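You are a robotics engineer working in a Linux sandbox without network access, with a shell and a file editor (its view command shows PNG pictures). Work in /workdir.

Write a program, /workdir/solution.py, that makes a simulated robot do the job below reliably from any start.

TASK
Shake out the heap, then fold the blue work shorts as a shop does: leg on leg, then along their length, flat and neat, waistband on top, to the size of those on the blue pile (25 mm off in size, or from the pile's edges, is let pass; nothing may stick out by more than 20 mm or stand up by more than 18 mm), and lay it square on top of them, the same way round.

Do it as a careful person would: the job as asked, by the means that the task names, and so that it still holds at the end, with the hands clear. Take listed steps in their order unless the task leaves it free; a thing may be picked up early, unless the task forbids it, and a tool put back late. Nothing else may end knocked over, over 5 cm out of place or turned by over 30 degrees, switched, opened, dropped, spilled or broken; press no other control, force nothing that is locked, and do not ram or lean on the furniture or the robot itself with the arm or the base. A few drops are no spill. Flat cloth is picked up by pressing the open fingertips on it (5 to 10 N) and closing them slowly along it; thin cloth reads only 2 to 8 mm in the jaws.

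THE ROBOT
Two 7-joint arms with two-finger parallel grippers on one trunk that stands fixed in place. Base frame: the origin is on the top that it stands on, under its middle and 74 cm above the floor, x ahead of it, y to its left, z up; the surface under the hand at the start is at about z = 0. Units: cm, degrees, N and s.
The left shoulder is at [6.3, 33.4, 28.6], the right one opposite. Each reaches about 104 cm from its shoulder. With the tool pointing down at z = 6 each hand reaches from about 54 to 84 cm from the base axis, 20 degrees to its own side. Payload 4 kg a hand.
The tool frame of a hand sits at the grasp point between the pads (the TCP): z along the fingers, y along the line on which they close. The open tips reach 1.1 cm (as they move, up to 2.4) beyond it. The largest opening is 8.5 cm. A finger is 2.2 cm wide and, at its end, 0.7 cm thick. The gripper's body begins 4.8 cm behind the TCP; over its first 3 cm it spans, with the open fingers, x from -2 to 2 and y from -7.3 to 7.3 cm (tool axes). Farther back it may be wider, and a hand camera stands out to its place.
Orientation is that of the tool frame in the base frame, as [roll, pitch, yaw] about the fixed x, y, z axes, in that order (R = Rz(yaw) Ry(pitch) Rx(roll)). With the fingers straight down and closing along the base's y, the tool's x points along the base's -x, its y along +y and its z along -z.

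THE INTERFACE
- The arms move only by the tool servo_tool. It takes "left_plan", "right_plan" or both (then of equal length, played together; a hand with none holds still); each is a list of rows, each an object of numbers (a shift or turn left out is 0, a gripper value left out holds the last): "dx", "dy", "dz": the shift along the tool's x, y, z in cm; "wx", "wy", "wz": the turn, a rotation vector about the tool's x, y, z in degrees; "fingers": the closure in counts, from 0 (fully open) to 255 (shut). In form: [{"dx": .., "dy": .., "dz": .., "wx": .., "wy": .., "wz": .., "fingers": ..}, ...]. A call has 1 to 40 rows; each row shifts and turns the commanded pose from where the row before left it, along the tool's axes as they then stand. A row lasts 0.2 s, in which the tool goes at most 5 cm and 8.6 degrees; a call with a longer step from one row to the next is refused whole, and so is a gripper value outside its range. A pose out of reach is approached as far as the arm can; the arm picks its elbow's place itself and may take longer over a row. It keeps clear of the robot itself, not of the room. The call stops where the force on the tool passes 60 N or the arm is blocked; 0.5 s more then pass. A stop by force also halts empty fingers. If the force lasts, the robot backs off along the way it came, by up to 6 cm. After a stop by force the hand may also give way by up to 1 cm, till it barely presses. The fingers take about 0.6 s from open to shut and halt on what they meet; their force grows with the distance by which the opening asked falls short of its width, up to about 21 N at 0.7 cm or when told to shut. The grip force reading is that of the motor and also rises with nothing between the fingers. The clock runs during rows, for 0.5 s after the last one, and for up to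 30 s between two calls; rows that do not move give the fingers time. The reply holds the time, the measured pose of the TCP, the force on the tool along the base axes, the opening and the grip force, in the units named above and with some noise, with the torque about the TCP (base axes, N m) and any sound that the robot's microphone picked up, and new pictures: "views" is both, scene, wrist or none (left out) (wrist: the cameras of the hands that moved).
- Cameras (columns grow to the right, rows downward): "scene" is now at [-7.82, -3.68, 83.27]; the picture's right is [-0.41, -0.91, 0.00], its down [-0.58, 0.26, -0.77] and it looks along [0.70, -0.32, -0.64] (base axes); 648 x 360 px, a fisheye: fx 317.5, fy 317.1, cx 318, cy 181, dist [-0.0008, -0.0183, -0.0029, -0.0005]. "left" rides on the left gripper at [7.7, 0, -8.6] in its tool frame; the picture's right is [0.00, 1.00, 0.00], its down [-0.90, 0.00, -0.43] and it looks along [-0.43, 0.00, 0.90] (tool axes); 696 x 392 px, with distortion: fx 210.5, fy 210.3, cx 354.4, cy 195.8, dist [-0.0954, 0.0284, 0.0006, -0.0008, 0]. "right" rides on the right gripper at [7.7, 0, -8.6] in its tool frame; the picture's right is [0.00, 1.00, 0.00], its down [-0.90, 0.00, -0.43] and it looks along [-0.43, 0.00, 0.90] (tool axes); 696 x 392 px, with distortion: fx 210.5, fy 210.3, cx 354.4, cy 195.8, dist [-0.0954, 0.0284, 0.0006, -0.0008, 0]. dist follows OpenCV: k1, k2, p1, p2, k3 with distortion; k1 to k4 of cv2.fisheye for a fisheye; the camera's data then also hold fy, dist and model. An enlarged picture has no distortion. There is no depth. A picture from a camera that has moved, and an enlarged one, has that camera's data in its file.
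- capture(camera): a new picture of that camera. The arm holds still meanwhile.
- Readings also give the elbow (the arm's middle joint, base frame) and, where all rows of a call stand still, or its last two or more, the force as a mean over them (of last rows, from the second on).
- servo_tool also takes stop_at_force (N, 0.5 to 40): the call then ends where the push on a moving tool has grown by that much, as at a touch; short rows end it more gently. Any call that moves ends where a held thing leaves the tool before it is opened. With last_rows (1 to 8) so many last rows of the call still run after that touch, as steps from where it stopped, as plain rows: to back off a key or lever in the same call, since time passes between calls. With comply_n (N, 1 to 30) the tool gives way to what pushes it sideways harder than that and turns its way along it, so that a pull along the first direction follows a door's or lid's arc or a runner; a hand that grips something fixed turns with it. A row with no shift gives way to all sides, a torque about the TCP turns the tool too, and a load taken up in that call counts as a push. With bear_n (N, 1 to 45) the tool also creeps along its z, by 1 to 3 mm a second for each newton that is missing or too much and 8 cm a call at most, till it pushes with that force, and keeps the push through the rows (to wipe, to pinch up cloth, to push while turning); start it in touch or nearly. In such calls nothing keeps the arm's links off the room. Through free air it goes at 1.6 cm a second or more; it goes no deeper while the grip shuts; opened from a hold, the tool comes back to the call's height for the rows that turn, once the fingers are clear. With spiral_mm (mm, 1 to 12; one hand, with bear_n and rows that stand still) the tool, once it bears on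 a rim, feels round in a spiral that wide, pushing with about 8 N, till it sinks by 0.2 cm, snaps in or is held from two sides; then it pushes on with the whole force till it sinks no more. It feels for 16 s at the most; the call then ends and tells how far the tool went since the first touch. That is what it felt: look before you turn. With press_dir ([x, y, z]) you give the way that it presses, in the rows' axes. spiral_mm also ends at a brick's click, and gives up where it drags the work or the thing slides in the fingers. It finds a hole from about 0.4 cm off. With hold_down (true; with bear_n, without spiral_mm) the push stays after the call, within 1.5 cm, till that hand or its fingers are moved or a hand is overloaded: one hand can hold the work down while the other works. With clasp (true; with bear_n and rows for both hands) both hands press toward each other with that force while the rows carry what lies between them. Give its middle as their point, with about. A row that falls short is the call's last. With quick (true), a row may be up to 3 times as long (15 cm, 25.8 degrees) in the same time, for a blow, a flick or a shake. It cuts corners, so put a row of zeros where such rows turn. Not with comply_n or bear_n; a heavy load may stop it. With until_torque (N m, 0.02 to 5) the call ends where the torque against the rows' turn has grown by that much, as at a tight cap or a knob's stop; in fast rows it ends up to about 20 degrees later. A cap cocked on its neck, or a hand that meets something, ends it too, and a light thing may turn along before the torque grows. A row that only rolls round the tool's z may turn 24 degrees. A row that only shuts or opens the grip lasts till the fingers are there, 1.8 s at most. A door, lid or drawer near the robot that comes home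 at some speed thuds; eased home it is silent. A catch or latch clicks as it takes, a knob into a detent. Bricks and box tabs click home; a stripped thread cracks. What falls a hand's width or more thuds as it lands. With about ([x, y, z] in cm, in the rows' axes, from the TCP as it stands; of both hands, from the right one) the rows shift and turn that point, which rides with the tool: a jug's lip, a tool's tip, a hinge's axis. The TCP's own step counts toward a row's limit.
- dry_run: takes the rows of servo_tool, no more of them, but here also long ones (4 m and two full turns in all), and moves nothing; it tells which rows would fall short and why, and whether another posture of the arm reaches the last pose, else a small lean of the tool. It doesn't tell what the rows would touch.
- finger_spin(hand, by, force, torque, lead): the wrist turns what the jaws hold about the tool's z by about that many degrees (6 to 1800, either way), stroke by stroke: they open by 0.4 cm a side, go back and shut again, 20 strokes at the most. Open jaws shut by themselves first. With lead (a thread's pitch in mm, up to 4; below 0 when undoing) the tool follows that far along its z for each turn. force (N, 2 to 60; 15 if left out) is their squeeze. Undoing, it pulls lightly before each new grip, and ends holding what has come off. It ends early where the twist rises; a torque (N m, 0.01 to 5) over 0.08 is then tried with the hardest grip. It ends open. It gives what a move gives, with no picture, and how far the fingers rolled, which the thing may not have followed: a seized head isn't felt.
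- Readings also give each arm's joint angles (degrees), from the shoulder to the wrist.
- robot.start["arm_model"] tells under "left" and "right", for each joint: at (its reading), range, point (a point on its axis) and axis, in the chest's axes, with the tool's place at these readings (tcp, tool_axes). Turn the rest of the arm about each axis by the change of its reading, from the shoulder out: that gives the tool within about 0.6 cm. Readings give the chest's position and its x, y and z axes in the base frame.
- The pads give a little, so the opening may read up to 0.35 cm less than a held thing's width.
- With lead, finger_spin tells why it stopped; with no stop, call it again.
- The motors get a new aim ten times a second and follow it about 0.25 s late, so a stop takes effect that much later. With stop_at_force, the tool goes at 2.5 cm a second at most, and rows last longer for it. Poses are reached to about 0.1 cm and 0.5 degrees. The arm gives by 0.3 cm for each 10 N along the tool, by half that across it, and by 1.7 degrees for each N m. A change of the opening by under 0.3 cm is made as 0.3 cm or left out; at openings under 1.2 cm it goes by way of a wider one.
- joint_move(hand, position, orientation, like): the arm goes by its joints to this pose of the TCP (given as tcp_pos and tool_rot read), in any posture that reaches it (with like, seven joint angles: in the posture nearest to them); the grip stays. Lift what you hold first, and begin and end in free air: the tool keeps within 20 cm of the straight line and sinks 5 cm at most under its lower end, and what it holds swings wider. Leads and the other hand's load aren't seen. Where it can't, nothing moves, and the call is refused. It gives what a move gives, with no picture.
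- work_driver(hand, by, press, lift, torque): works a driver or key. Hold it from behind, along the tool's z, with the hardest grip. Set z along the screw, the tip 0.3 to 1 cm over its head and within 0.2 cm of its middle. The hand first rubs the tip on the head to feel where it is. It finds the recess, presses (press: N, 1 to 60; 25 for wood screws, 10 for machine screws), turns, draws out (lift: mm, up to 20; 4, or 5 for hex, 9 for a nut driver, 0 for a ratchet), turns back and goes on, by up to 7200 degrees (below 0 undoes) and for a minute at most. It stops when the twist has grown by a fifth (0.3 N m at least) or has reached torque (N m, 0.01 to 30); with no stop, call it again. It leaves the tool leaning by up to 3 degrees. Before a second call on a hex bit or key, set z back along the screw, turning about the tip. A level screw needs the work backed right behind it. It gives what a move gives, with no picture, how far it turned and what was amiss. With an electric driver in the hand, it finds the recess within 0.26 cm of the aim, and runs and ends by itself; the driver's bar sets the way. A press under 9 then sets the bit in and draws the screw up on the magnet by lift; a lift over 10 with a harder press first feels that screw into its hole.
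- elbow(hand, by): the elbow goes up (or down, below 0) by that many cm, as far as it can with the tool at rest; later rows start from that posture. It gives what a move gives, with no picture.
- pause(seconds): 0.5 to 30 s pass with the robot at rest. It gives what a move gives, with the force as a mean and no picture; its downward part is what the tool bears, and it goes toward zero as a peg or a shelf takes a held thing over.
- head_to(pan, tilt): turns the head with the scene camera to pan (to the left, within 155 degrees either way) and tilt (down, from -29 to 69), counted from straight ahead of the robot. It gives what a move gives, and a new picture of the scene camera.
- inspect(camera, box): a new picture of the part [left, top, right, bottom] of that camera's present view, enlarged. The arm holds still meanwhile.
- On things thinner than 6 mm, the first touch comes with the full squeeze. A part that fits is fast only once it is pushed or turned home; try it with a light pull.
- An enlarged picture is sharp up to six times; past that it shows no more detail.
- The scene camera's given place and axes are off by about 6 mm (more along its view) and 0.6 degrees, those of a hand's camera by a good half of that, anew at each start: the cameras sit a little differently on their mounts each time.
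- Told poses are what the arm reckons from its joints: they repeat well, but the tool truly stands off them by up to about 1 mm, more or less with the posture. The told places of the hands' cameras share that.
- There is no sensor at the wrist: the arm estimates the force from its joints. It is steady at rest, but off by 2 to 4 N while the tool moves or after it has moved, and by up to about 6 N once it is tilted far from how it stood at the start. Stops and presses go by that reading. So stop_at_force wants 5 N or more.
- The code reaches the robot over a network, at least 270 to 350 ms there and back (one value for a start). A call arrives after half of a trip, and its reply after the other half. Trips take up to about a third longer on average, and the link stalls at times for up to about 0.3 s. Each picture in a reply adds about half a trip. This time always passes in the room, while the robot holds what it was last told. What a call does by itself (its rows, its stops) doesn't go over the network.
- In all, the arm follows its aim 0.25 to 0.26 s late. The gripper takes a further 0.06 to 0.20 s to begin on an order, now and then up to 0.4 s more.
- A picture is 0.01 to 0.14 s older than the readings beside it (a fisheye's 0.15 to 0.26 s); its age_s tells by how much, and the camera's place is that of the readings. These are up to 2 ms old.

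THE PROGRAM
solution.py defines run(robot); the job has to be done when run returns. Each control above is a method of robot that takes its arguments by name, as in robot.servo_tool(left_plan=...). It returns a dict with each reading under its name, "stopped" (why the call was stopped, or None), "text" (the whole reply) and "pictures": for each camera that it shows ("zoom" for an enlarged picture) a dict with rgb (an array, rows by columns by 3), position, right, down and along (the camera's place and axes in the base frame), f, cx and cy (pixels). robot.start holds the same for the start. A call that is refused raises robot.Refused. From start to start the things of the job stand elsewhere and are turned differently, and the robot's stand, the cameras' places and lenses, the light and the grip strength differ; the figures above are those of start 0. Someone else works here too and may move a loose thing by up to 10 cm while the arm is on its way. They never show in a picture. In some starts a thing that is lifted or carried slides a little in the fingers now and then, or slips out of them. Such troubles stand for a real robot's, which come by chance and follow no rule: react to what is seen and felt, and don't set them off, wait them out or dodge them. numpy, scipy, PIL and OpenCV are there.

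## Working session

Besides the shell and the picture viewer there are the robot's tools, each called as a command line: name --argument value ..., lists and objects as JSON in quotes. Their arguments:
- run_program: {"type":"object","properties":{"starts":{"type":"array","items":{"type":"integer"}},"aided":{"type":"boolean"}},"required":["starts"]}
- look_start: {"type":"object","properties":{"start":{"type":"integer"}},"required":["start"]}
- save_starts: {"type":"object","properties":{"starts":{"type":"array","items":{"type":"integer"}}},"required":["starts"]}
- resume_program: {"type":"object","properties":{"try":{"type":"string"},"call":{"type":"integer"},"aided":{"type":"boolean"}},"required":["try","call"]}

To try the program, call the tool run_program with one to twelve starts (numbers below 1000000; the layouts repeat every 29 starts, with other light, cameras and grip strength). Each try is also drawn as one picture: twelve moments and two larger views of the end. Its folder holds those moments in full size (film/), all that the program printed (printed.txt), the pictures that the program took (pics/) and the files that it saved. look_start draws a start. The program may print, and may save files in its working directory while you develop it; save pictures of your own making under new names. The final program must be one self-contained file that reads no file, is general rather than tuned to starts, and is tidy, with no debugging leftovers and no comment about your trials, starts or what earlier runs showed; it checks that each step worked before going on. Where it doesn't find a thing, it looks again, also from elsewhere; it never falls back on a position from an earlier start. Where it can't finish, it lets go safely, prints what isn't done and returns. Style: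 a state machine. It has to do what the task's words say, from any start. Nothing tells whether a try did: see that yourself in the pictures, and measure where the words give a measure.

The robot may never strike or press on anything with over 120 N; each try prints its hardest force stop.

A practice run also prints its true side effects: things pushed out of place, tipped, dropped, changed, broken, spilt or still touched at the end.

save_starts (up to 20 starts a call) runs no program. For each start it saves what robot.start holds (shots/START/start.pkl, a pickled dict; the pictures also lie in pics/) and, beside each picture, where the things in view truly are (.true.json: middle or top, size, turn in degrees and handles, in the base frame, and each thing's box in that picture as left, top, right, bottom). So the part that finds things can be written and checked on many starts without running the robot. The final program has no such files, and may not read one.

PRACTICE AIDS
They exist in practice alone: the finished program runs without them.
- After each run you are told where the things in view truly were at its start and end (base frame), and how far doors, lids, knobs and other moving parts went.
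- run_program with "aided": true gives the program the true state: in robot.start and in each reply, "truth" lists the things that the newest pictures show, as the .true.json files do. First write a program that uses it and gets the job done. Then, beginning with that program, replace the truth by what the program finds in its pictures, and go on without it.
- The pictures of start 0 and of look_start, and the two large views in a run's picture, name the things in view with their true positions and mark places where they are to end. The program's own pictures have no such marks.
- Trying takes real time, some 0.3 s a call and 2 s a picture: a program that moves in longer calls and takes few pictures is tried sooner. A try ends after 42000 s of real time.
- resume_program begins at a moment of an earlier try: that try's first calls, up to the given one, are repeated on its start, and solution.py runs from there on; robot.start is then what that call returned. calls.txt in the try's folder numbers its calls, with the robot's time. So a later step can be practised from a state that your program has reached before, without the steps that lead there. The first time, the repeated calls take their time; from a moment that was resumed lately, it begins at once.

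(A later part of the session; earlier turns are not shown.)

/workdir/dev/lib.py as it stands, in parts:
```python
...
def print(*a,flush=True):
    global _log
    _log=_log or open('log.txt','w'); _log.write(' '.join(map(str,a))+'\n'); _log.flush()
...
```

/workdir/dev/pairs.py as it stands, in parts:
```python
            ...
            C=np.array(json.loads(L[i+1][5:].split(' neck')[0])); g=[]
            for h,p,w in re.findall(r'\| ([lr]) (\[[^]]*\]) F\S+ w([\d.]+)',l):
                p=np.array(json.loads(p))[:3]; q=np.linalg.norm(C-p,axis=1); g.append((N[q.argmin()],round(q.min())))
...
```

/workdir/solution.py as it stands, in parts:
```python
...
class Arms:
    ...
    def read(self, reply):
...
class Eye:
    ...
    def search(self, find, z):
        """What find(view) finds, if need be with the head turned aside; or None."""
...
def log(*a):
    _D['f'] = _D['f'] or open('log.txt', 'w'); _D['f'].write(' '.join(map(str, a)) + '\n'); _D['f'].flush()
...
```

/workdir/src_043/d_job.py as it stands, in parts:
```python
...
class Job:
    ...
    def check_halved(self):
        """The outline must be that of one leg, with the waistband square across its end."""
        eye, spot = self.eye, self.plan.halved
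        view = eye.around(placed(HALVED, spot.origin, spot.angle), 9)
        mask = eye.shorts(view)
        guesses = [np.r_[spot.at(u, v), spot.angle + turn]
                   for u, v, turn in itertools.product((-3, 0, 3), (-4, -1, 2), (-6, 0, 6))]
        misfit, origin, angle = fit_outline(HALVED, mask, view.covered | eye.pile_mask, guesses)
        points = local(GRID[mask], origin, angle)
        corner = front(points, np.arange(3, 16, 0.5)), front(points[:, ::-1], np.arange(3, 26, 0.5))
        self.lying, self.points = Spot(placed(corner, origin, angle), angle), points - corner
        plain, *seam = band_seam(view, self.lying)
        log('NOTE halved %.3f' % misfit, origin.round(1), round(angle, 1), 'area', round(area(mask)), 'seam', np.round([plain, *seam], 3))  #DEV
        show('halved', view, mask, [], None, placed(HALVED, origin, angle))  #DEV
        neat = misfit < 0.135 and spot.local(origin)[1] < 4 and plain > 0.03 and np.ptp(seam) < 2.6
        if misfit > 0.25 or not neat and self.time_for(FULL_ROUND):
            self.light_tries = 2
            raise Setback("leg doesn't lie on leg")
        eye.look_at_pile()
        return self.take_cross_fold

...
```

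```bash
cd /workdir && ls runs | tail -15; for s in 43 44 54 34; do ls runs/*043*start$s* 2>/dev/null | tr '\n' ' '; echo; done; cat dev/mont.py; cat /tmp/crop.py
```

```text
042_start6
042_start8
042_start9
043_start31
043_start32
043_start34
043_start36
043_start41
043_start42
043_start43
043_start44
043_start46
043_start49
043_start51
043_start54
calls.txt film film.png log.txt pics printed.txt solution.py v01_tail.jpg v02_pair.jpg v03_pair.jpg v04_whang.jpg v05_open.jpg v06_gap.jpg v07_hhang.jpg v08_halved.jpg v09_fhang.jpg v10_placed.jpg v11_placed.jpg v12_done.jpg v13_final.jpg v14_tail.jpg v15_pair.jpg v16_pair.jpg v17_pair.jpg v18_tail.jpg v19_pair.jpg v20_pair.jpg v21_pair.jpg v22_pair.jpg v23_pair.jpg v24_tail.jpg v25_pair.jpg v26_whang.jpg v27_open.jpg v28_gap.jpg v29_gap.jpg v30_hhang.jpg v31_halved.jpg 
calls.txt film film.png log.txt pics printed.txt solution.py v01_tail.jpg v02_tail.jpg v03_pair.jpg v04_pair.jpg v05_pair.jpg v06_pair.jpg v07_pair.jpg v08_tail.jpg v09_pair.jpg v10_whang.jpg v11_open.jpg v12_gap.jpg v13_gap.jpg v14_hhang.jpg v15_halved.jpg v16_fhang.jpg v17_placed.jpg v18_placed.jpg v19_done.jpg v20_final.jpg v21_tail.jpg v22_pair.jpg v23_pair.jpg v24_pair.jpg v25_pair.jpg v26_pair.jpg v27_pair.jpg v28_tail.jpg v29_pair.jpg v30_whang.jpg v31_open.jpg v32_gap.jpg v33_gap.jpg v34_hhang.jpg v35_halved.jpg v36_fhang.jpg v37_placed.jpg v38_placed.jpg v39_done.jpg v40_final.jpg 
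calls.txt film film.png log.txt pics printed.txt solution.py v01_pile.jpg v02_tail.jpg v03_tail.jpg v04_pair.jpg v05_whang.jpg v06_open.jpg v07_gap.jpg v08_gap.jpg v09_hhang.jpg v10_halved.jpg v11_pile.jpg v12_fhang.jpg v13_placed.jpg v14_placed.jpg v15_done.jpg v16_final.jpg 
calls.txt film film.png log.txt pics printed.txt solution.py v01_tail.jpg v02_pair.jpg v03_pair.jpg v04_pair.jpg v05_pair.jpg v06_pair.jpg v07_whang.jpg v08_open.jpg v09_gap.jpg v10_hhang.jpg v11_halved.jpg v12_fhang.jpg v13_placed.jpg v14_placed.jpg v15_done.jpg v16_final.jpg 
import sys,cv2,numpy as np,re
def mont(ims,cols,h=None):
    H=h or max(i.shape[0] for i in ims)
    ims=[cv2.resize(i,(int(i.shape[1]*H/i.shape[0]),H),interpolation=cv2.INTER_AREA if i.shape[0]>H else cv2.INTER_CUBIC) for i in ims]
    rows=[np.hstack(ims[i:i+cols]) for i in range(0,len(ims),cols)]
    W=max(r.shape[1] for r in rows)
    return np.vstack([np.pad(r,((0,2),(0,W-r.shape[1]),(0,0))) for r in rows])
if __name__=='__main__':
    cols=int(sys.argv[1]); h=int(sys.argv[2]); ims=[]
    for f in sys.argv[3:]:
        i=cv2.imread(f); i=cv2.resize(i,(int(i.shape[1]*h/i.shape[0]),h),interpolation=cv2.INTER_AREA if i.shape[0]>h else cv2.INTER_CUBIC)
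        m=re.search(r'start(\d+)',f)
        cv2.putText(i,(m.group(1)+' ' if m else '')+f.split('/')[-1][:-4],(3,14),0,0.5,(0,255,255),1); ims.append(i)
    cv2.imwrite('/workdir/dev/m.png',mont(ims,cols,h))
import sys,cv2,re,numpy as np; sys.path.insert(0,'/workdir/dev'); from mont import mont
ims=[]
for a in sys.argv[3:]:
    st,n=a.split(':'); import glob; f=glob.glob(f'/workdir/runs/{sys.argv[1]}_start{st}/v{int(n):02d}_*.jpg')[0]; i=cv2.imread(f); H=i.shape[0]; m=int(H*0.06); i=cv2.resize(i[m:H-m,m:i.shape[1]-m],(320,320),interpolation=cv2.INTER_AREA)
    cv2.putText(i,a,(3,14),0,0.5,(0,255,255),1); ims.append(i)
cv2.imwrite('/workdir/dev/m.png',mont(ims,int(sys.argv[2])))
```

```bash
cd /workdir/runs && python3 ../dev/mont.py 4 330 043_start43/v07* 043_start43/v08* 043_start43/v09* 043_start43/v10* 043_start44/v14* 043_start44/v15* 043_start44/v16* 043_start44/v17* 043_start44/v34* 043_start44/v35* 043_start44/v36* 043_start44/v37*  043_start54/v09* 043_start54/v10* 043_start54/v12* 043_start54/v13* 043_start34/v10* 043_start34/v11* 043_start34/v12* 043_start34/v13*; for s in 43 44 54 34; do echo == $s; grep -A12 -E "^== take_cross_fold" 043_start$s/log.txt | grep -E "fold|pinch|lifted|carried|fhang" | cut -c1-260; done
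```

```text
== 43
== take_cross_fold
fold [28.1  0.6] [44.8 29.6] 0.046
pinch t 201.5 cpu 4561 | l [55.9,-10.3,0.3,51.3,0.5,-0.8] F[-2,-2,10] w0.99 J[45,63,12,54,-12,63,-86] | r [42.3,-26.7,0.5,51.7,0.5,0.1] F[2,-1,11] w0.73 J[5,36,-7,122,10,22,32]
lifted t 202.9 cpu 4617 | l [55.7,-10.1,2.6,51.3,0.2,-0.3] F[-2,-1,-2] w0.88 J[46,61,12,53,-12,66,-86] | r [42.0,-26.7,3.2,51.7,0.1,0.2] F[0,0,-1] w0.73 J[4,32,-8,121,9,28,33]
carried t 207.2 cpu 4757 | l [28.5,30.0,37.1,98.4,-19.9,2.6] F[0,-2,-2] w0.84 J[30,3,24,91,-1,106,-104] | r [31.6,8.7,37.0,98.4,-0.2,-0.1] F[-1,0,-1] w0.68 J[42,28,-32,58,14,98,30]
fhang t 210.0 cpu 4845 | l [28.5,30.0,37.1,98.4,-19.9,2.6] F[1,-2,-3] w0.84 J[29,3,23,91,-1,106,-104] | r [31.6,8.7,36.9,98.8,-0.2,-0.1] F[0,-1,0] w0.68 J[42,28,-32,58,14,98,30]
== take_cross_fold
fold [23.3  1.1] [43.4 28.1] 0.08
pinch t 802.0 cpu 12083 | l [54.4,-13.6,0.8,-137.1,-1.2,-3.7] F[6,16,9] w0.44 J[35,65,-20,51,16,64,87] | r [40.8,-25.3,0.4,42.6,-0.1,2.0] F[-8,-17,9] w0.79 J[10,35,0,124,-5,21,37]
lifted t 803.3 cpu 12098 | l [54.2,-13.5,3.1,-137.2,-1.1,-3.5] F[6,15,5] w0.4 J[35,64,-20,50,16,67,87] | r [40.6,-25.3,2.8,42.4,-0.3,2.1] F[-8,-17,-8] w0.68 J[10,31,0,123,-5,25,37]
== take_cross_fold
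fold [23.3  1.1] [43.4 28.1] 0.08
pinch t 842.4 cpu 12415 | l [52.2,-14.5,0.6,-138.7,0.5,-3.3] F[-7,24,10] w0.84 J[36,64,-21,56,20,61,84] | r [42.8,-24.6,0.6,40.8,0.1,3.4] F[7,-23,7] w0.73 J[8,36,-3,120,-5,23,35]
lifted t 843.6 cpu 12429 | l [52.1,-14.6,2.8,-138.8,0.1,-3.3] F[-8,23,-2] w0.73 J[36,62,-22,55,19,64,84] | r [42.6,-24.6,2.9,40.4,-0.5,3.4] F[7,-24,-2] w0.64 J[8,33,-2,119,-5,28,35]
== 44
== take_cross_fold
fold [27.8  0.4] [46.4 30. ] 0.032
pinch t 374.2 cpu 8437 | l [53.4,-8.5,0.4,55.2,0.4,-0.1] F[-1,-1,9] w1.09 J[39,59,-5,63,5,58,-100] | r [41.6,-25.8,0.5,55.4,0.4,0.4] F[1,1,8] w0.96 J[12,35,1,123,-2,22,47]
lifted t 375.4 cpu 8458 | l [53.3,-8.4,2.9,55.2,0.0,0.2] F[-1,-1,0] w1.06 J[39,57,-5,62,5,61,-99] | r [41.4,-25.9,3.1,55.3,0.1,0.3] F[0,1,0] w0.82 J[12,31,1,122,-2,26,46]
carried t 379.4 cpu 8512 | l [40.2,37.7,36.9,72.5,-5.8,-0.8] F[-2,-1,0] w0.96 J[-2,9,8,82,-1,96,-63] | r [34.1,17.4,36.9,72.6,1.1,1.8] F[1,1,-1] w0.76 J[57,39,-11,34,7,104,9]
fhang t 382.4 cpu 8558 | l [40.1,37.9,37.0,73.0,-5.8,-0.8] F[-2,0,0] w0.96 J[-2,9,8,82,-1,96,-63] | r [34.1,17.5,36.8,72.6,1.1,1.8] F[0,1,-2] w0.76 J[58,40,-11,34,7,104,9]
== take_cross_fold
fold [28.   0.3] [45.6 30.2] 0.027
pinch t 826.0 cpu 12043 | l [53.1,-8.0,0.4,57.9,0.8,-0.3] F[-2,1,10] w1.09 J[56,61,32,66,-32,61,-80] | r [41.2,-26.1,0.5,58.2,0.4,0.5] F[1,2,10] w0.82 J[0,36,-14,123,20,22,28]
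lifted t 827.9 cpu 12062 | l [52.8,-7.8,2.8,57.9,0.2,0.2] F[1,0,-1] w0.92 J[56,59,33,65,-31,64,-81] | r [41.1,-26.2,3.1,58.1,0.1,0.4] F[2,1,-1] w0.73 J[-2,32,-16,122,18,28,29]
carried t 831.9 cpu 12090 | l [40.4,38.0,36.9,73.8,-6.1,-0.9] F[-1,1,0] w0.92 J[33,12,53,82,-8,97,-54] | r [34.3,17.1,36.9,73.5,1.2,1.4] F[0,1,-3] w0.69 J[52,41,-29,34,20,106,5]
fhang t 834.7 cpu 12114 | l [40.4,38.0,36.9,73.8,-6.1,-0.9] F[1,0,-1] w0.92 J[32,12,51,82,-8,97,-55] | r [34.3,17.2,36.8,73.6,1.1,1.3] F[1,0,-1] w0.69 J[52,41,-28,34,20,106,5]
== 54
== take_cross_fold
fold [27.7  0.4] [46.8 29.1] 0.052
pinch t 225.1 cpu 4819 | l [47.5,16.8,0.5,-50.5,0.5,0.2] F[-1,-1,10] w0.8 J[8,43,-20,106,25,35,7] | r [60.9,0.3,0.5,-50.2,0.4,0.6] F[0,-2,9] w0.71 J[31,60,1,59,-1,60,-80]
lifted t 226.3 cpu 4869 | l [47.4,16.9,3.0,-50.4,0.2,0.3] F[1,0,-1] w0.44 J[7,40,-22,105,23,38,8] | r [60.7,0.1,2.8,-50.2,0.0,0.3] F[-2,0,0] w0.67 J[31,59,1,59,-1,62,-80]
carried t 230.4 cpu 4987 | l [10.2,43.8,37.1,-32.8,-6.2,-16.0] F[1,-2,-1] w0.44 J[-43,-15,18,105,2,106,93] | r [28.1,31.7,36.9,-32.9,6.4,17.9] F[-2,0,-2] w0.67 J[71,40,-1,36,1,85,-104]
fhang t 232.5 cpu 5057 | l [10.2,43.8,37.1,-32.8,-6.1,-15.9] F[2,0,0] w0.44 J[-41,-16,19,105,2,106,92] | r [28.1,31.7,36.9,-32.9,6.4,17.9] F[-2,-1,-2] w0.67 J[71,40,-1,36,1,85,-104]
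== 34
== take_cross_fold
fold [24.8  1. ] [44.6 28.1] 0.08
pinch t 305.1 cpu 6936 | l [54.4,-9.8,0.3,52.1,0.9,-0.5] F[0,-1,9] w0.68 J[48,61,14,59,-14,60,-86] | r [42.9,-23.6,0.5,52.7,0.5,-0.2] F[3,1,9] w0.88 J[10,37,-6,119,9,24,30]
lifted t 306.8 cpu 6987 | l [54.1,-9.6,2.8,52.2,0.0,-0.3] F[-1,-1,-1] w0.41 J[47,59,14,58,-14,64,-86] | r [42.9,-23.6,3.3,52.6,0.3,-0.3] F[0,0,2] w0.41 J[9,33,-7,118,8,29,30]
== take_cross_fold
fold [24.8  1. ] [44.6 28.1] 0.08
pinch t 328.4 cpu 7408 | l [53.4,-11.2,0.4,52.4,0.2,-1.0] F[2,3,8] w0.88 J[48,61,14,58,-14,61,-87] | r [44.0,-22.3,0.7,52.3,1.0,0.3] F[0,-1,7] w0.68 J[10,37,-7,117,10,25,27]
lifted t 329.6 cpu 7449 | l [53.1,-11.0,2.7,52.5,-0.3,-0.2] F[1,2,0] w0.85 J[48,60,14,57,-14,65,-88] | r [43.8,-22.3,3.2,52.5,0.5,0.4] F[0,-3,1] w0.68 J[9,34,-8,116,9,30,28]
carried t 333.0 cpu 7548 | l [41.3,35.4,37.4,73.7,-4.6,-0.0] F[0,1,0] w0.85 J[17,9,25,81,-3,96,-66] | r [37.1,21.6,36.8,73.4,4.5,7.9] F[2,2,0] w0.68 J[55,42,-20,31,15,99,8]
fhang t 335.9 cpu 7639 | l [41.3,35.4,37.4,73.6,-4.6,0.1] F[-1,1,0] w0.85 J[16,9,25,81,-3,96,-66] | r [37.1,21.6,36.8,73.9,4.4,8.2] F[0,1,2] w0.68 J[54,42,-20,32,14,98,9]
```

View /workdir/dev/m.png

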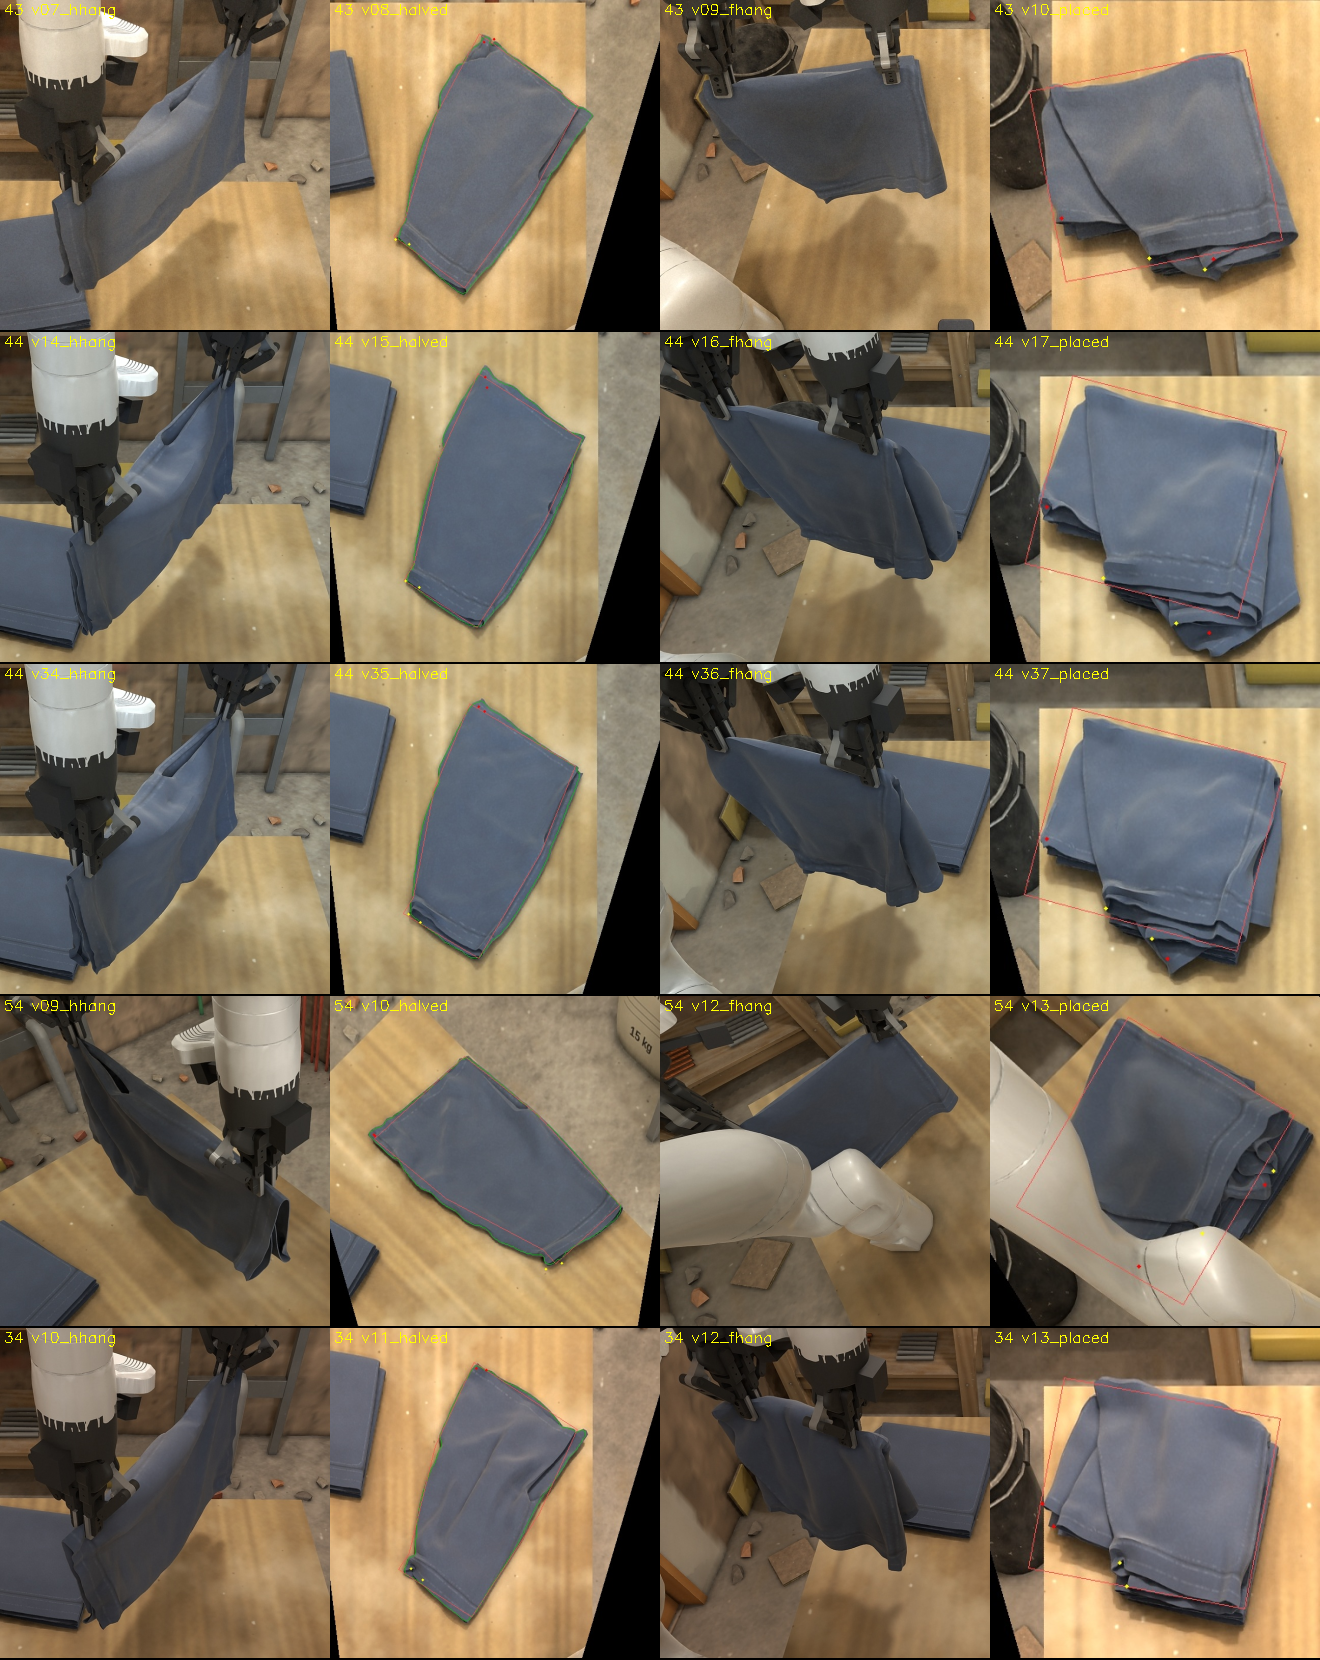

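```bash
cd /workdir && cat > dev/folds.py <<'E'
import glob,re,sys,ast,numpy as np
for f in sorted(glob.glob('/workdir/runs/0[2-9]*_start*/log.txt')):
    L=open(f).read().split('\n'); name=f.split('/')[-2]
    if sys.argv[1:] and name[:3]<sys.argv[1]: continue
    src=open(f.replace('log.txt','solution.py')).read() if glob.glob(f.replace('log.txt','solution.py')) else ''
    m=re.search(r'FOLD_PINCHES = (\[.*?\])',src)
    i=0; T=None
    while i<len(L):
        l=L[i]
        if l.startswith('NOTE halved'): H=l; T=L[i+2] if i+2<len(L) else ''
        if l.startswith('fold '):
            ws=[]; res=''; P=None
            for k in L[i+1:i+40]:
                if k.startswith('fold ') or k.startswith('SETBACK'): res=k[:40] if k.startswith('SET') else 'retry'; break
                if re.match(r'(pinch|lifted|carried|fhang) t',k):
                    w=re.findall(r' w([\d.]+) ',k); ws.append('/'.join(w))
                    if P is None:
                        P=[np.array(ast.literal_eval(x)) for x in re.findall(r'\| [lr] (\[.*?\])',k)]
                if k.startswith('FINAL'):
                    own=ast.literal_eval(re.search(r'own (\[\[.*?\]\])',k).group(1)); res='hems %.1f apart'%np.hypot(*np.subtract(own[0],own[1])); break
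            print(name,l[5:18],'span %.1f'%np.hypot(*(P[0]-P[1])[:2]) if P else '', ' '.join(ws),'|',res)
        i+=1
E
python3 dev/folds.py 030; grep -n "FOLD_PINCHES\|TWO_LEGS, over\|inset" src_0*/d_job.py | grep -v "inset, opening = FOLD\|len(FOLD" | cut -c1-220
```

```text
032_start17 {'left': np.f span 22.1 0.61/0.8 0.61/0.45 | hems 4.3 apart
037_start14 {'left': np.f span 23.4 0.52/0.76 0.48/0.68 | hems 5.3 apart
037_start16 {'left': np.f span 20.8 0.76/0.53 0.69/0.49 | hems 4.2 apart
037_start18 {'left': np.f span 27.0 0.36/0.68 0.36/0.52 | hems 42.9 apart
037_start24 {'left': np.f span 21.5 0.77/0.65 0.65/0.6 | hems 3.8 apart
037_start5 {'left': np.f span 21.8 1.2/1.08 0.4/0.72 | hems 26.4 apart
038_start0 [26.1  0.2] [ span 20.9 0.0/0.0 0.0/0.0 | 
038_start1 [26.1  0.2] [ span 20.7 0.0/0.0 0.0/0.0 | 
038_start12 [26.1  0.3] [   | SETBACK an arm can't get where it should
038_start2 [26.1  0.2] [ span 20.7 0.0/0.0 0.0/0.0 | 
038_start20 [26.1  0.2] [ span 21.3 0.0/0.0 0.0/0.0 | 
038_start22 [26.1  0.3] [ span 20.8 0.0/0.0 0.0/0.0 | 
038_start4 [26.1  0.2] [ span 21.0 0.0/0.0 0.0/0.0 | 
038_start6 [26.   0.2] [ span 20.9 0.0/0.0 0.0/0.0 | 
038_start7 [26.   0.2] [ span 20.9 0.0/0.0 0.0/0.0 | 
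038_start9 [26.   0.2] [ span 21.1 0.0/0.0 0.0/0.0 | 
039_start10 [27.5  0.5] [ span 21.8 1.19/1.08 1.05/0.35 | hems 33.8 apart
039_start13 [27.5  4.5] [ span 17.7 0.89/0.85 0.33/0.44 | hems 23.1 apart
039_start18 [29.4  2.3] [ span 22.1 0.72/0.72 0.4/0.52 | hems 31.5 apart
039_start19 [26.1  2.6] [ span 18.7 0.96/0.81 0.93/0.65 | SETBACK a move was stopped: stopped in r
039_start2 [28.3  0.5] [ span 22.7 0.51/0.59 0.49/0.59 | hems 6.2 apart
039_start21 [28.6  0.7] [ span 22.8 0.93/0.59 0.56/0.53 | hems 3.6 apart
039_start3 [26.8  0.7] [ span 21.3 0.78/0.7 0.63/0.67 | hems 3.9 apart
039_start5 [27.1  0.2] [ span 21.8 0.56/0.84 0.52/0.68 | hems 2.4 apart
039_start7 [27.1  0.7] [ span 21.1 0.86/0.66 0.66/0.47 | hems 3.3 apart
042_start1 [26.9  0.5] [ span 21.6 0.85/0.85 0.82/0.48 0.71/0.48 0.71/0.48 | hems 3.1 apart
042_start10 [25.5  0.3] [ span 20.6 0.59/0.88 0.59/0.8 0.56/0.77 0.56/0.77 | hems 2.6 apart
042_start11 [24.7  0.4] [ span 19.6 1.05/0.75 | retry
042_start11 [25.3  0.4] [ span 19.8 0.84/1.05 | retry
042_start11 [25.7  0.3] [ span 20.7 0.72/0.99 0.6/0.93 0.6/0.72 0.6/0.72 | hems 5.0 apart
042_start13 [28.   3.5] [ span 19.9 0.33/0.7 | SETBACK a move was stopped: stopped in r
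042_start16 [28.4  0.8] [ span 22.5 1.06/0.82 | SETBACK leg doesn't lie on leg
042_start16 [27.7  0.5] [ span 22.1 0.92/0.73 0.79/0.43 0.49/0.43 0.49/0.43 | hems 4.1 apart
042_start18 [27.4  0.3] [ span 22.3 0.64/0.72 0.56/0.4 | retry
042_start18 [27.5  0.1] [ span 22.3 1.44/2.28 | retry
042_start18 [27.7  0.5] [ span 21.7 1.0/0.68 0.96/0.64 0.88/0.64 0.88/0.64 | hems 1.6 apart
042_start19 [28.1  0.6] [ span 22.7 0.84/0.84 0.68/0.78 0.68/0.78 0.68/0.78 | hems 1.7 apart
042_start4 [28.2  0.9] [ span 22.3 1.2/0.72 | retry
042_start4 [28.7  0.7] [ span 22.9 1.12/0.68 | retry
042_start4 [29.1  0.8] [ span 22.7 0.93/0.75 0.8/0.65 0.65/0.65 0.65/0.65 | hems 4.5 apart
042_start8 [26.6  1.3] [ span 20.5 0.81/0.84 0.64/0.32 | SETBACK leg doesn't lie on leg
042_start9 [26.3 -0. ] [ span 21.6 0.88/0.52 0.56/0.52 0.52/0.48 0.52/0.48 | hems 5.0 apart
043_start31 [23.5  0.9] [ span 16.8 0.47/0.73 0.39/0.31 | retry
043_start31 [23.5  0.9] [   | SETBACK a move was stopped: stopped in r
043_start31 [22.6  0.4] [ span 18.0 0.81/1.09 0.31/0.99 | retry
043_start31 [22.6  0.4] [   | SETBACK a move was stopped: stopped in r
043_start34 [24.8  1. ] [ span 18.0 0.68/0.88 0.41/0.41 | retry
043_start34 [24.8  1. ] [ span 14.5 0.88/0.68 0.85/0.68 0.85/0.68 0.85/0.68 | hems 3.6 apart
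043_start36 [24.1  0.6] [ span 17.7 0.89/0.43 0.84/0.41 | retry
043_start36 [24.1  0.6] [   | SETBACK a move was stopped: stopped in r
043_start41 [26.2  1.6] [   | SETBACK a move was stopped: stopped in r
043_start41 [27.1  0.3] [ span 22.1 0.0/0.76 | retry
043_start41 [27.1  0.3] [   | SETBACK an arm can't get where it should
043_start42 [26.8  0.3] [ span 20.7 0.71/0.53 0.68/0.43 0.68/0.43 0.68/0.43 | hems 3.9 apart
043_start43 [28.1  0.6] [ span 21.3 0.99/0.73 0.88/0.73 0.84/0.68 0.84/0.68 | hems 22.7 apart
043_start43 [23.3  1.1] [ span 17.9 0.44/0.79 0.4/0.68 | retry
043_start43 [23.3  1.1] [ span 13.8 0.84/0.73 0.73/0.64 | SETBACK a move was stopped: stopped in r
043_start44 [27.8  0.4] [ span 20.9 1.09/0.96 1.06/0.82 0.96/0.76 0.96/0.76 | hems 29.6 apart
043_start44 [28.   0.3] [ span 21.7 1.09/0.82 0.92/0.73 0.92/0.69 0.92/0.69 | hems 24.4 apart
043_start46 [26.1 -0.7] [ span 20.7 0.76/0.72 0.65/0.68 0.59/0.68 0.59/0.68 | hems 4.8 apart
043_start49 [26.3  0.8] [ span 19.6 0.61/1.09 0.54/1.05 0.51/0.75 0.51/0.75 | hems 3.3 apart
043_start51 [26.5 -0.1] [ span 20.7 0.8/0.84 0.69/0.8 0.69/0.84 0.69/0.84 | hems 4.3 apart
043_start54 [27.7  0.4] [ span 21.3 0.8/0.71 0.44/0.67 0.44/0.67 0.44/0.67 | hems 21.7 apart
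src_039/d_job.py:296:        marks = {hand: (CROSS_FOLD + skew * (v - 13), v - VAR['finset'] * SIDE[hand]) for hand, v in ends.items()}
src_043/d_job.py:20:FOLD_PINCHES = [(3.0, 5.2), (4.5, 5.8), (6.0, 6.6)]     # try by try: inset from the fold's ends, and opening
src_043/d_job.py:339:        marks = {hand: (CROSS_FOLD + slant * (v - 24), v - inset * SIDE[hand]) for hand, v in ends.items()}
src_043/d_job.py:346:        if self.arms.grasp(choose_yaws(grips, self.places), TWO_LEGS, over=0.4, force=9):
```

```bash
cd /workdir && grep -n -A32 "def take_cross_fold" src_042/d_job.py; grep -n -B1 -A22 "def grasp" src_042/b_arms.py; grep -n "TWO_" src_042/d_job.py | head; for r in 043_start43 043_start44 043_start54 043_start51 043_start46; do echo $r; grep -A1 -E "^(fhang|show halved)" runs/$r/log.txt | grep "   T" | cut -c1-150; grep -E "^NOTE halved" runs/$r/log.txt; done
```

```text
317:    def take_cross_fold(self):
318-        """Pinches both ends of the cross fold, which slants so that the folded shorts get the pile's width."""
319-        lying, points = self.lying, self.points
320-        line = points[abs(points[:, 0] - CROSS_FOLD) < 1.2, 1]
321-        ends = {"left": np.percentile(line, 99.5), "right": np.percentile(line, 0.5)}
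322-        outward = points @ (0.3, 1)
323-        hem = points[outward > np.percentile(outward, 99.8)].mean(0)
324-        slant = np.clip((FOLDED_WIDTH + 0.9 - hem[1]) / (2 * max(hem[0] - CROSS_FOLD, 8)), 0, 0.08)
325-        shift, opening = ((0, 5.2), (-0.8, 4.6), (0.5, 6.2))[self.regrips]
326-        marks = {hand: (CROSS_FOLD + shift + slant * (v - 24), v - 2.5 * SIDE[hand]) for hand, v in ends.items()}
327-        log('fold', np.round(list(ends.values()), 1), hem.round(1), slant.round(3))  #DEV
328-        centre, angle = self.eye.pile
329-        self.goal = Spot(placed((-FOLDED_WIDTH / 2, 13.4), centre, angle), angle - 90)
330-        self.places = {hand: self.goal.at(u - 1.5, v) for hand, (u, v) in marks.items()}
331-        grips = {hand: Grip(lying.at(*mark), lying.angle + 90 - np.degrees(slant), opening)
332-                 for hand, mark in marks.items()}
333-        most = TWO_PLEATS if self.regrips < 2 else np.inf
334-        if self.arms.grasp(choose_yaws(grips, self.places), TWO_LEGS, most, over=0.4, force=9):
335-            return self.lay_on_pile
336-        self.regrips += 1
337-        if self.regrips > 2:
338-            self.doubled = True
339-            raise Setback("the hands can't get hold of both legs")
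340-        return self.check_halved
341-
342-    def lay_on_pile(self):
343-        """Lifts the shorts by their cross fold and lays them on the pile, waistband on top."""
344-        arms, places = self.arms, self.places
345-        hold = Hold(arms, arms.span() + 0.2)
346-        way = heading(bearing(places["left"] - places["right"]) - 90)
347-        hold.carry({hand: place - FOLD_PATH[0][0] * way for hand, place in places.items()}, 37)
348-        note('carried')  #DEV
349-        arms.shake(stroke=VAR['fshake'])
311-
312:    def grasp(self, grips, least, most=np.inf, over=0.0, force=7):
313-        """Pinches with both hands, and tells whether they hold the right layers, also when lifted a little.
314-
315-        If they don't, they spread the cloth out again and leave it.
316-        """
317-        self.pinch(grips, over, force)
318-        if self.thickness_within(least, most):
319-            low = dict(self.poses)
320-            self.move(self.lift(3.5), step=3)
321-            note('lifted')  #DEV
322-            if self.thickness_within(least):
323-                return True
324-            self.move(low, step=3)
325-        self.work_fingers(grips, np.linspace(0.8, 0, 6), force)
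326-        self.withdraw()
327-        return False
328-
329-    def pat(self, hand, poses, opening):
330-        """Dabs the fingertips down on each pose in turn, and withdraws."""
331-        start = self.lift(12, [hand])
332-        self.move(start, *self.swing(start, {hand: raised(poses[0], 8)}), fingers=closure(opening))
333-        self.move(*[{hand: raised(pose, z)} for pose in poses for z in (3.7, 0, 0, 0, 3.7)], step=7)
334-        self.withdraw([hand])
22:TWO_HEMS, TWO_LEGS, TWO_PLEATS = 0.305, 0.425, 1.0
273:        if self.arms.grasp(choose_yaws(grips, endwise(self.plan.halved.at, 0, waist_hand)), TWO_HEMS):
289:        if not arms.thickness_within(TWO_HEMS):
333:        most = TWO_PLEATS if self.regrips < 2 else np.inf
334:        if self.arms.grasp(choose_yaws(grips, self.places), TWO_LEGS, most, over=0.4, force=9):
351:        if not arms.thickness_within(TWO_LEGS) and self.time_for(FULL_ROUND):
043_start43
   T [[73.6, -18.1, 2.2], [74.2, -20.3, 0.5], [30.7, -2.2, 0.2], [31.7, 0.6, 1.2]] neck [20.4, -13.6, 3.5] top 3.5 open 0.51 box [[74.4, -17.3], [31.7
   T [[30.5, 34.4, 19.8], [36.3, 15.4, 6.6], [30.6, 14.4, 10.0], [25.0, 22.0, 13.3]] neck [24.9, 5.2, 14.6] top 39.1 open 0.12 box [[34.9, 6.1], [30.1
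   T [[72.9, -20.2, 0.7], [71.5, -22.8, 0.2], [32.2, -0.2, 1.1], [32.7, 1.4, 1.6]] neck [20.1, -12.6, 1.9] top 4.7 open 0.43 box [[72.9, -20.2], [32.7
NOTE halved 0.110 [ 21.5 -13.9] -35.9 area 1213 seam [0.119 3.74  3.74 ]
NOTE halved 0.108 [ 20.6 -12.3] -41.3 area 1037 seam [0.12 3.58 4.06]
043_start44
   T [[70.4, -16.1, 0.1], [72.6, -15.7, 1.9], [29.4, 1.1, 0.2], [28.0, -1.8, 0.3]] neck [19.1, -14.3, 2.9] top 3.5 open 0.49 box [[73.9, -15.4], [29.4
   T [[37.9, 17.7, 5.4], [42.6, 42.3, 19.1], [36.4, 33.9, 13.0], [32.6, 21.8, 8.9]] neck [28.2, 17.2, 12.9] top 38.7 open 0.11 box [[42.8, 44.0], [41.
   T [[71.3, -15.9, 0.1], [72.2, -14.6, 0.8], [28.2, 0.2, 1.4], [26.5, -2.2, 0.2]] neck [18.6, -14.4, 3.3] top 3.8 open 0.5 box [[73.4, -14.7], [28.2,
   T [[39.8, 20.8, 7.2], [44.0, 40.8, 19.1], [36.5, 33.9, 14.0], [35.7, 25.6, 10.8]] neck [29.5, 18.1, 12.7] top 39.2 open 0.1 box [[44.8, 41.9], [38.
NOTE halved 0.095 [ 19.5 -14.1] -32.7 area 1196 seam [0.086 5.18  4.22 ]
NOTE halved 0.102 [ 18.9 -14.6] -30.5 area 1200 seam [0.095 4.86  4.22 ]
043_start54
   T [[60.0, 33.9, 1.7], [59.7, 33.6, 0.2], [32.7, -6.0, 1.0], [31.5, -2.6, 2.2]] neck [42.8, -18.0, 3.5] top 3.5 open 0.5 box [[77.0, 14.1], [59.0, 3
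   T [[8.4, 48.2, 18.1], [25.5, 38.1, 7.1], [28.4, 37.2, 9.8], [11.6, 37.0, 14.7]] neck [25.3, 25.1, 14.4] top 39.3 open 0.12 box [[34.4, 30.7], [7.5,
NOTE halved 0.091 [ 45.2 -18.3] 42.6 area 1192 seam [0.118 3.58  4.06 ]
043_start51
   T [[60.2, 18.3, 0.1], [61.0, 21.2, 0.0], [21.6, -5.5, 3.0], [22.1, -6.8, 0.8]] neck [27.3, -22.3, 2.0] top 3.4 open 0.49 box [[70.5, -4.1], [61.0, 
   T [[58.8, 3.2, 17.0], [65.1, 0.5, 18.3], [52.7, -1.0, 14.5], [52.9, -5.1, 13.3]] neck [41.9, -14.7, 13.7] top 39.1 open 0.09 box [[51.4, -18.4], [6
NOTE halved 0.064 [ 29.5 -23.1] 24.3 area 1130 seam [0.082 5.18  4.86 ]
043_start46
   T [[71.2, -17.2, 1.2], [71.8, -15.2, 1.1], [28.5, 1.1, 1.4], [30.1, 0.4, 0.8]] neck [18.7, -12.9, 0.7] top 3.0 open 0.5 box [[72.1, -14.7], [28.5, 
   T [[38.3, 33.0, 16.0], [41.7, 35.7, 19.2], [33.8, 25.1, 13.9], [36.4, 23.4, 13.5]] neck [32.0, 8.2, 14.2] top 38.8 open 0.09 box [[43.1, 36.2], [39
NOTE halved 0.080 [ 19.5 -14.6] -31.6 area 1181 seam [0.095 5.18  4.22 ]
```

```bash
cd /workdir/runs && python3 ../dev/mont.py 4 340 043_start*/v*_done.jpg 042_start*/v*_done.jpg; grep -H "NOTE done" 04[23]_start*/log.txt | cut -c1-120; grep -H "FINAL final" 04[23]_start*/log.txt | cut -c1-230
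```

```text
042_start10/log.txt:NOTE done [-16.6 -13.5] [16.2 14.5] seam [0.087 5.18  3.42 ]
042_start11/log.txt:NOTE done [-15.7 -15.3] [14.3 14.8] seam [0.098 4.54  4.38 ]
042_start16/log.txt:NOTE done [-16.2 -14. ] [15.8 13.8] seam [0.08 5.34 2.94]
042_start18/log.txt:NOTE done [-15.5 -14.8] [14.6 13.7] seam [0.072 5.18  5.18 ]
042_start19/log.txt:NOTE done [-15.1 -15.5] [15.9 13.5] seam [0.129 5.18  4.54 ]
042_start4/log.txt:NOTE done [-15.2 -15.8] [15.8 15.1] seam [0.083 3.9   3.9  ]
042_start9/log.txt:NOTE done [-17.1 -13.2] [16.6 15.9] seam [0.019 1.5   1.98 ]
043_start34/log.txt:NOTE done [-16.1 -14.4] [15.8 14.8] seam [0.106 2.78  3.74 ]
043_start43/log.txt:NOTE done [-18.2 -13.5] [16.  15.9] seam [0.128 3.42  3.1  ]
043_start44/log.txt:NOTE done [-21.4 -13.8] [15.7 16.7] seam [0.064 5.02  3.42 ]
043_start44/log.txt:NOTE done [-18.2 -13.8] [15.  15.6] seam [0.064 5.5   4.38 ]
043_start46/log.txt:NOTE done [-16.5 -14.3] [15.9 12.5] seam [0.09 5.98 4.86]
043_start49/log.txt:NOTE done [-16.4 -14.4] [15.4 13.6] seam [0.09 5.34 3.74]
043_start51/log.txt:NOTE done [-16.1 -15.1] [16.6 13.9] seam [0.103 5.02  5.18 ]
043_start54/log.txt:NOTE done [-16.8 -14.5] [14.9 15. ] seam [0.12 4.54 4.7 ]
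042_start10/log.txt:FINAL final own [[14.8, 2.8], [15.3, 0.8], [3.0, 12.9], [-0.1, 14.3], [-16.5, 13.5]] z [4.3, 4.4, 3.7, 3.1] top 6.1 quad [[-16.9, -10.2], [11.9, -14.0], [15.9, 3.3], [-16.5, 13.5]]
042_start11/log.txt:FINAL final own [[10.1, -1.4], [12.4, 5.1], [1.6, 14.9], [1.7, 11.8], [-15.5, 13.5]] z [3.5, 4.1, 4.1, 4.4] top 6.8 quad [[-15.4, -13.9], [11.1, -15.9], [13.4, 4.6], [-16.2, 13.8]]
042_start16/log.txt:FINAL final own [[11.4, 6.8], [15.1, 3.3], [2.9, 13.3], [-0.1, 13.0], [-16.0, 12.9]] z [3.6, 3.8, 3.1, 3.4] top 6.2 quad [[-15.4, -12.8], [13.2, -13.1], [12.7, 6.7], [-15.9, 13.2]]
042_start18/log.txt:FINAL final own [[13.7, 2.9], [14.0, 1.4], [4.5, 12.1], [1.7, 13.4], [-13.6, 13.8]] z [4.7, 3.7, 5.5, 3.0] top 6.2 quad [[-15.6, -12.4], [13.3, -14.9], [14.9, 2.7], [-14.4, 14.0]]
042_start19/log.txt:FINAL final own [[14.4, 1.0], [14.1, 2.8], [3.5, 10.5], [4.1, 9.1], [-13.4, 11.7]] z [3.9, 4.8, 3.4, 5.7] top 5.9 quad [[13.2, -16.7], [15.3, 2.3], [-14.3, 11.7], [-14.0, -15.1]]
042_start4/log.txt:FINAL final own [[15.8, 3.1], [15.1, -0.4], [5.6, 12.8], [4.8, 14.0], [-12.9, 14.5]] z [3.4, 3.3, 4.8, 3.5] top 5.9 quad [[14.4, -15.4], [16.8, 2.3], [-12.9, 14.5], [-13.8, -12.7]]
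042_start9/log.txt:FINAL final own [[13.4, 4.4], [16.4, 0.3], [-0.3, 15.6], [0.2, 11.6], [-13.3, 13.6]] z [4.2, 2.1, 5.5, 3.3] top 8.6 quad [[14.5, -9.5], [14.4, 4.1], [-15.9, 14.4], [-16.5, -8.5]]
043_start34/log.txt:FINAL final own [[15.1, 3.9], [12.6, 6.9], [1.1, 13.5], [2.4, 10.8], [-14.9, 14.3]] z [3.4, 4.4, 4.1, 4.4] top 6.2 quad [[8.5, -14.9], [15.1, 3.9], [-15.9, 14.4], [-16.0, -10.8]]
043_start43/log.txt:FINAL final own [[14.7, 4.8], [-5.8, 15.0], [-5.3, 16.1], [2.3, 13.4], [-16.2, 13.6]] z [3.4, 0.1, 4.1, 3.9] top 6.2 quad [[-16.1, -12.1], [13.8, -11.7], [15.9, 4.9], [-19.2, 13.4]]
043_start44/log.txt:FINAL final own [[-13.0, 17.0], [14.1, 4.9], [3.4, 13.6], [-8.5, 17.1], [-16.0, 13.6]] z [0.2, 3.6, 3.2, 4.1] top 5.9 quad [[12.5, -13.2], [14.8, 6.0], [-16.9, 16.3], [-15.9, -12.7]]
043_start44/log.txt:FINAL final own [[-6.9, 17.7], [14.0, 4.9], [4.0, 12.8], [-4.5, 15.4], [-14.4, 13.2]] z [1.1, 3.7, 3.7, 3.7] top 6.3 quad [[12.5, -13.6], [14.4, 6.0], [-17.3, 13.2], [-17.1, -12.2]]
043_start46/log.txt:FINAL final own [[11.7, 7.4], [14.2, 4.0], [3.1, 12.6], [2.9, 12.1], [-14.9, 13.2]] z [3.7, 4.5, 5.1, 3.8] top 5.6 quad [[10.4, -14.3], [10.7, 8.9], [-15.4, 13.6], [-17.0, -11.0]]
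043_start49/log.txt:FINAL final own [[12.9, 5.4], [15.0, 2.9], [3.4, 13.3], [0.7, 13.0], [-16.1, 13.8]] z [4.3, 3.4, 3.9, 3.3] top 5.5 quad [[11.0, -14.6], [13.8, 4.8], [-16.1, 13.8], [-15.4, -13.0]]
043_start51/log.txt:FINAL final own [[13.3, 6.3], [16.6, 2.8], [6.6, 11.8], [3.1, 12.3], [-12.2, 13.7]] z [3.8, 3.1, 3.9, 3.4] top 5.6 quad [[-15.6, -10.9], [11.9, -15.7], [16.9, 3.0], [-12.2, 13.7]]
043_start54/log.txt:FINAL final own [[14.1, 4.0], [-5.6, 14.5], [-8.2, 14.2], [6.6, 8.6], [-12.1, 11.3]] z [3.4, 3.2, 3.5, 3.4] top 6.6 quad [[-15.1, -14.8], [13.0, -16.1], [15.4, 4.1], [-16.0, 11.3]]
```

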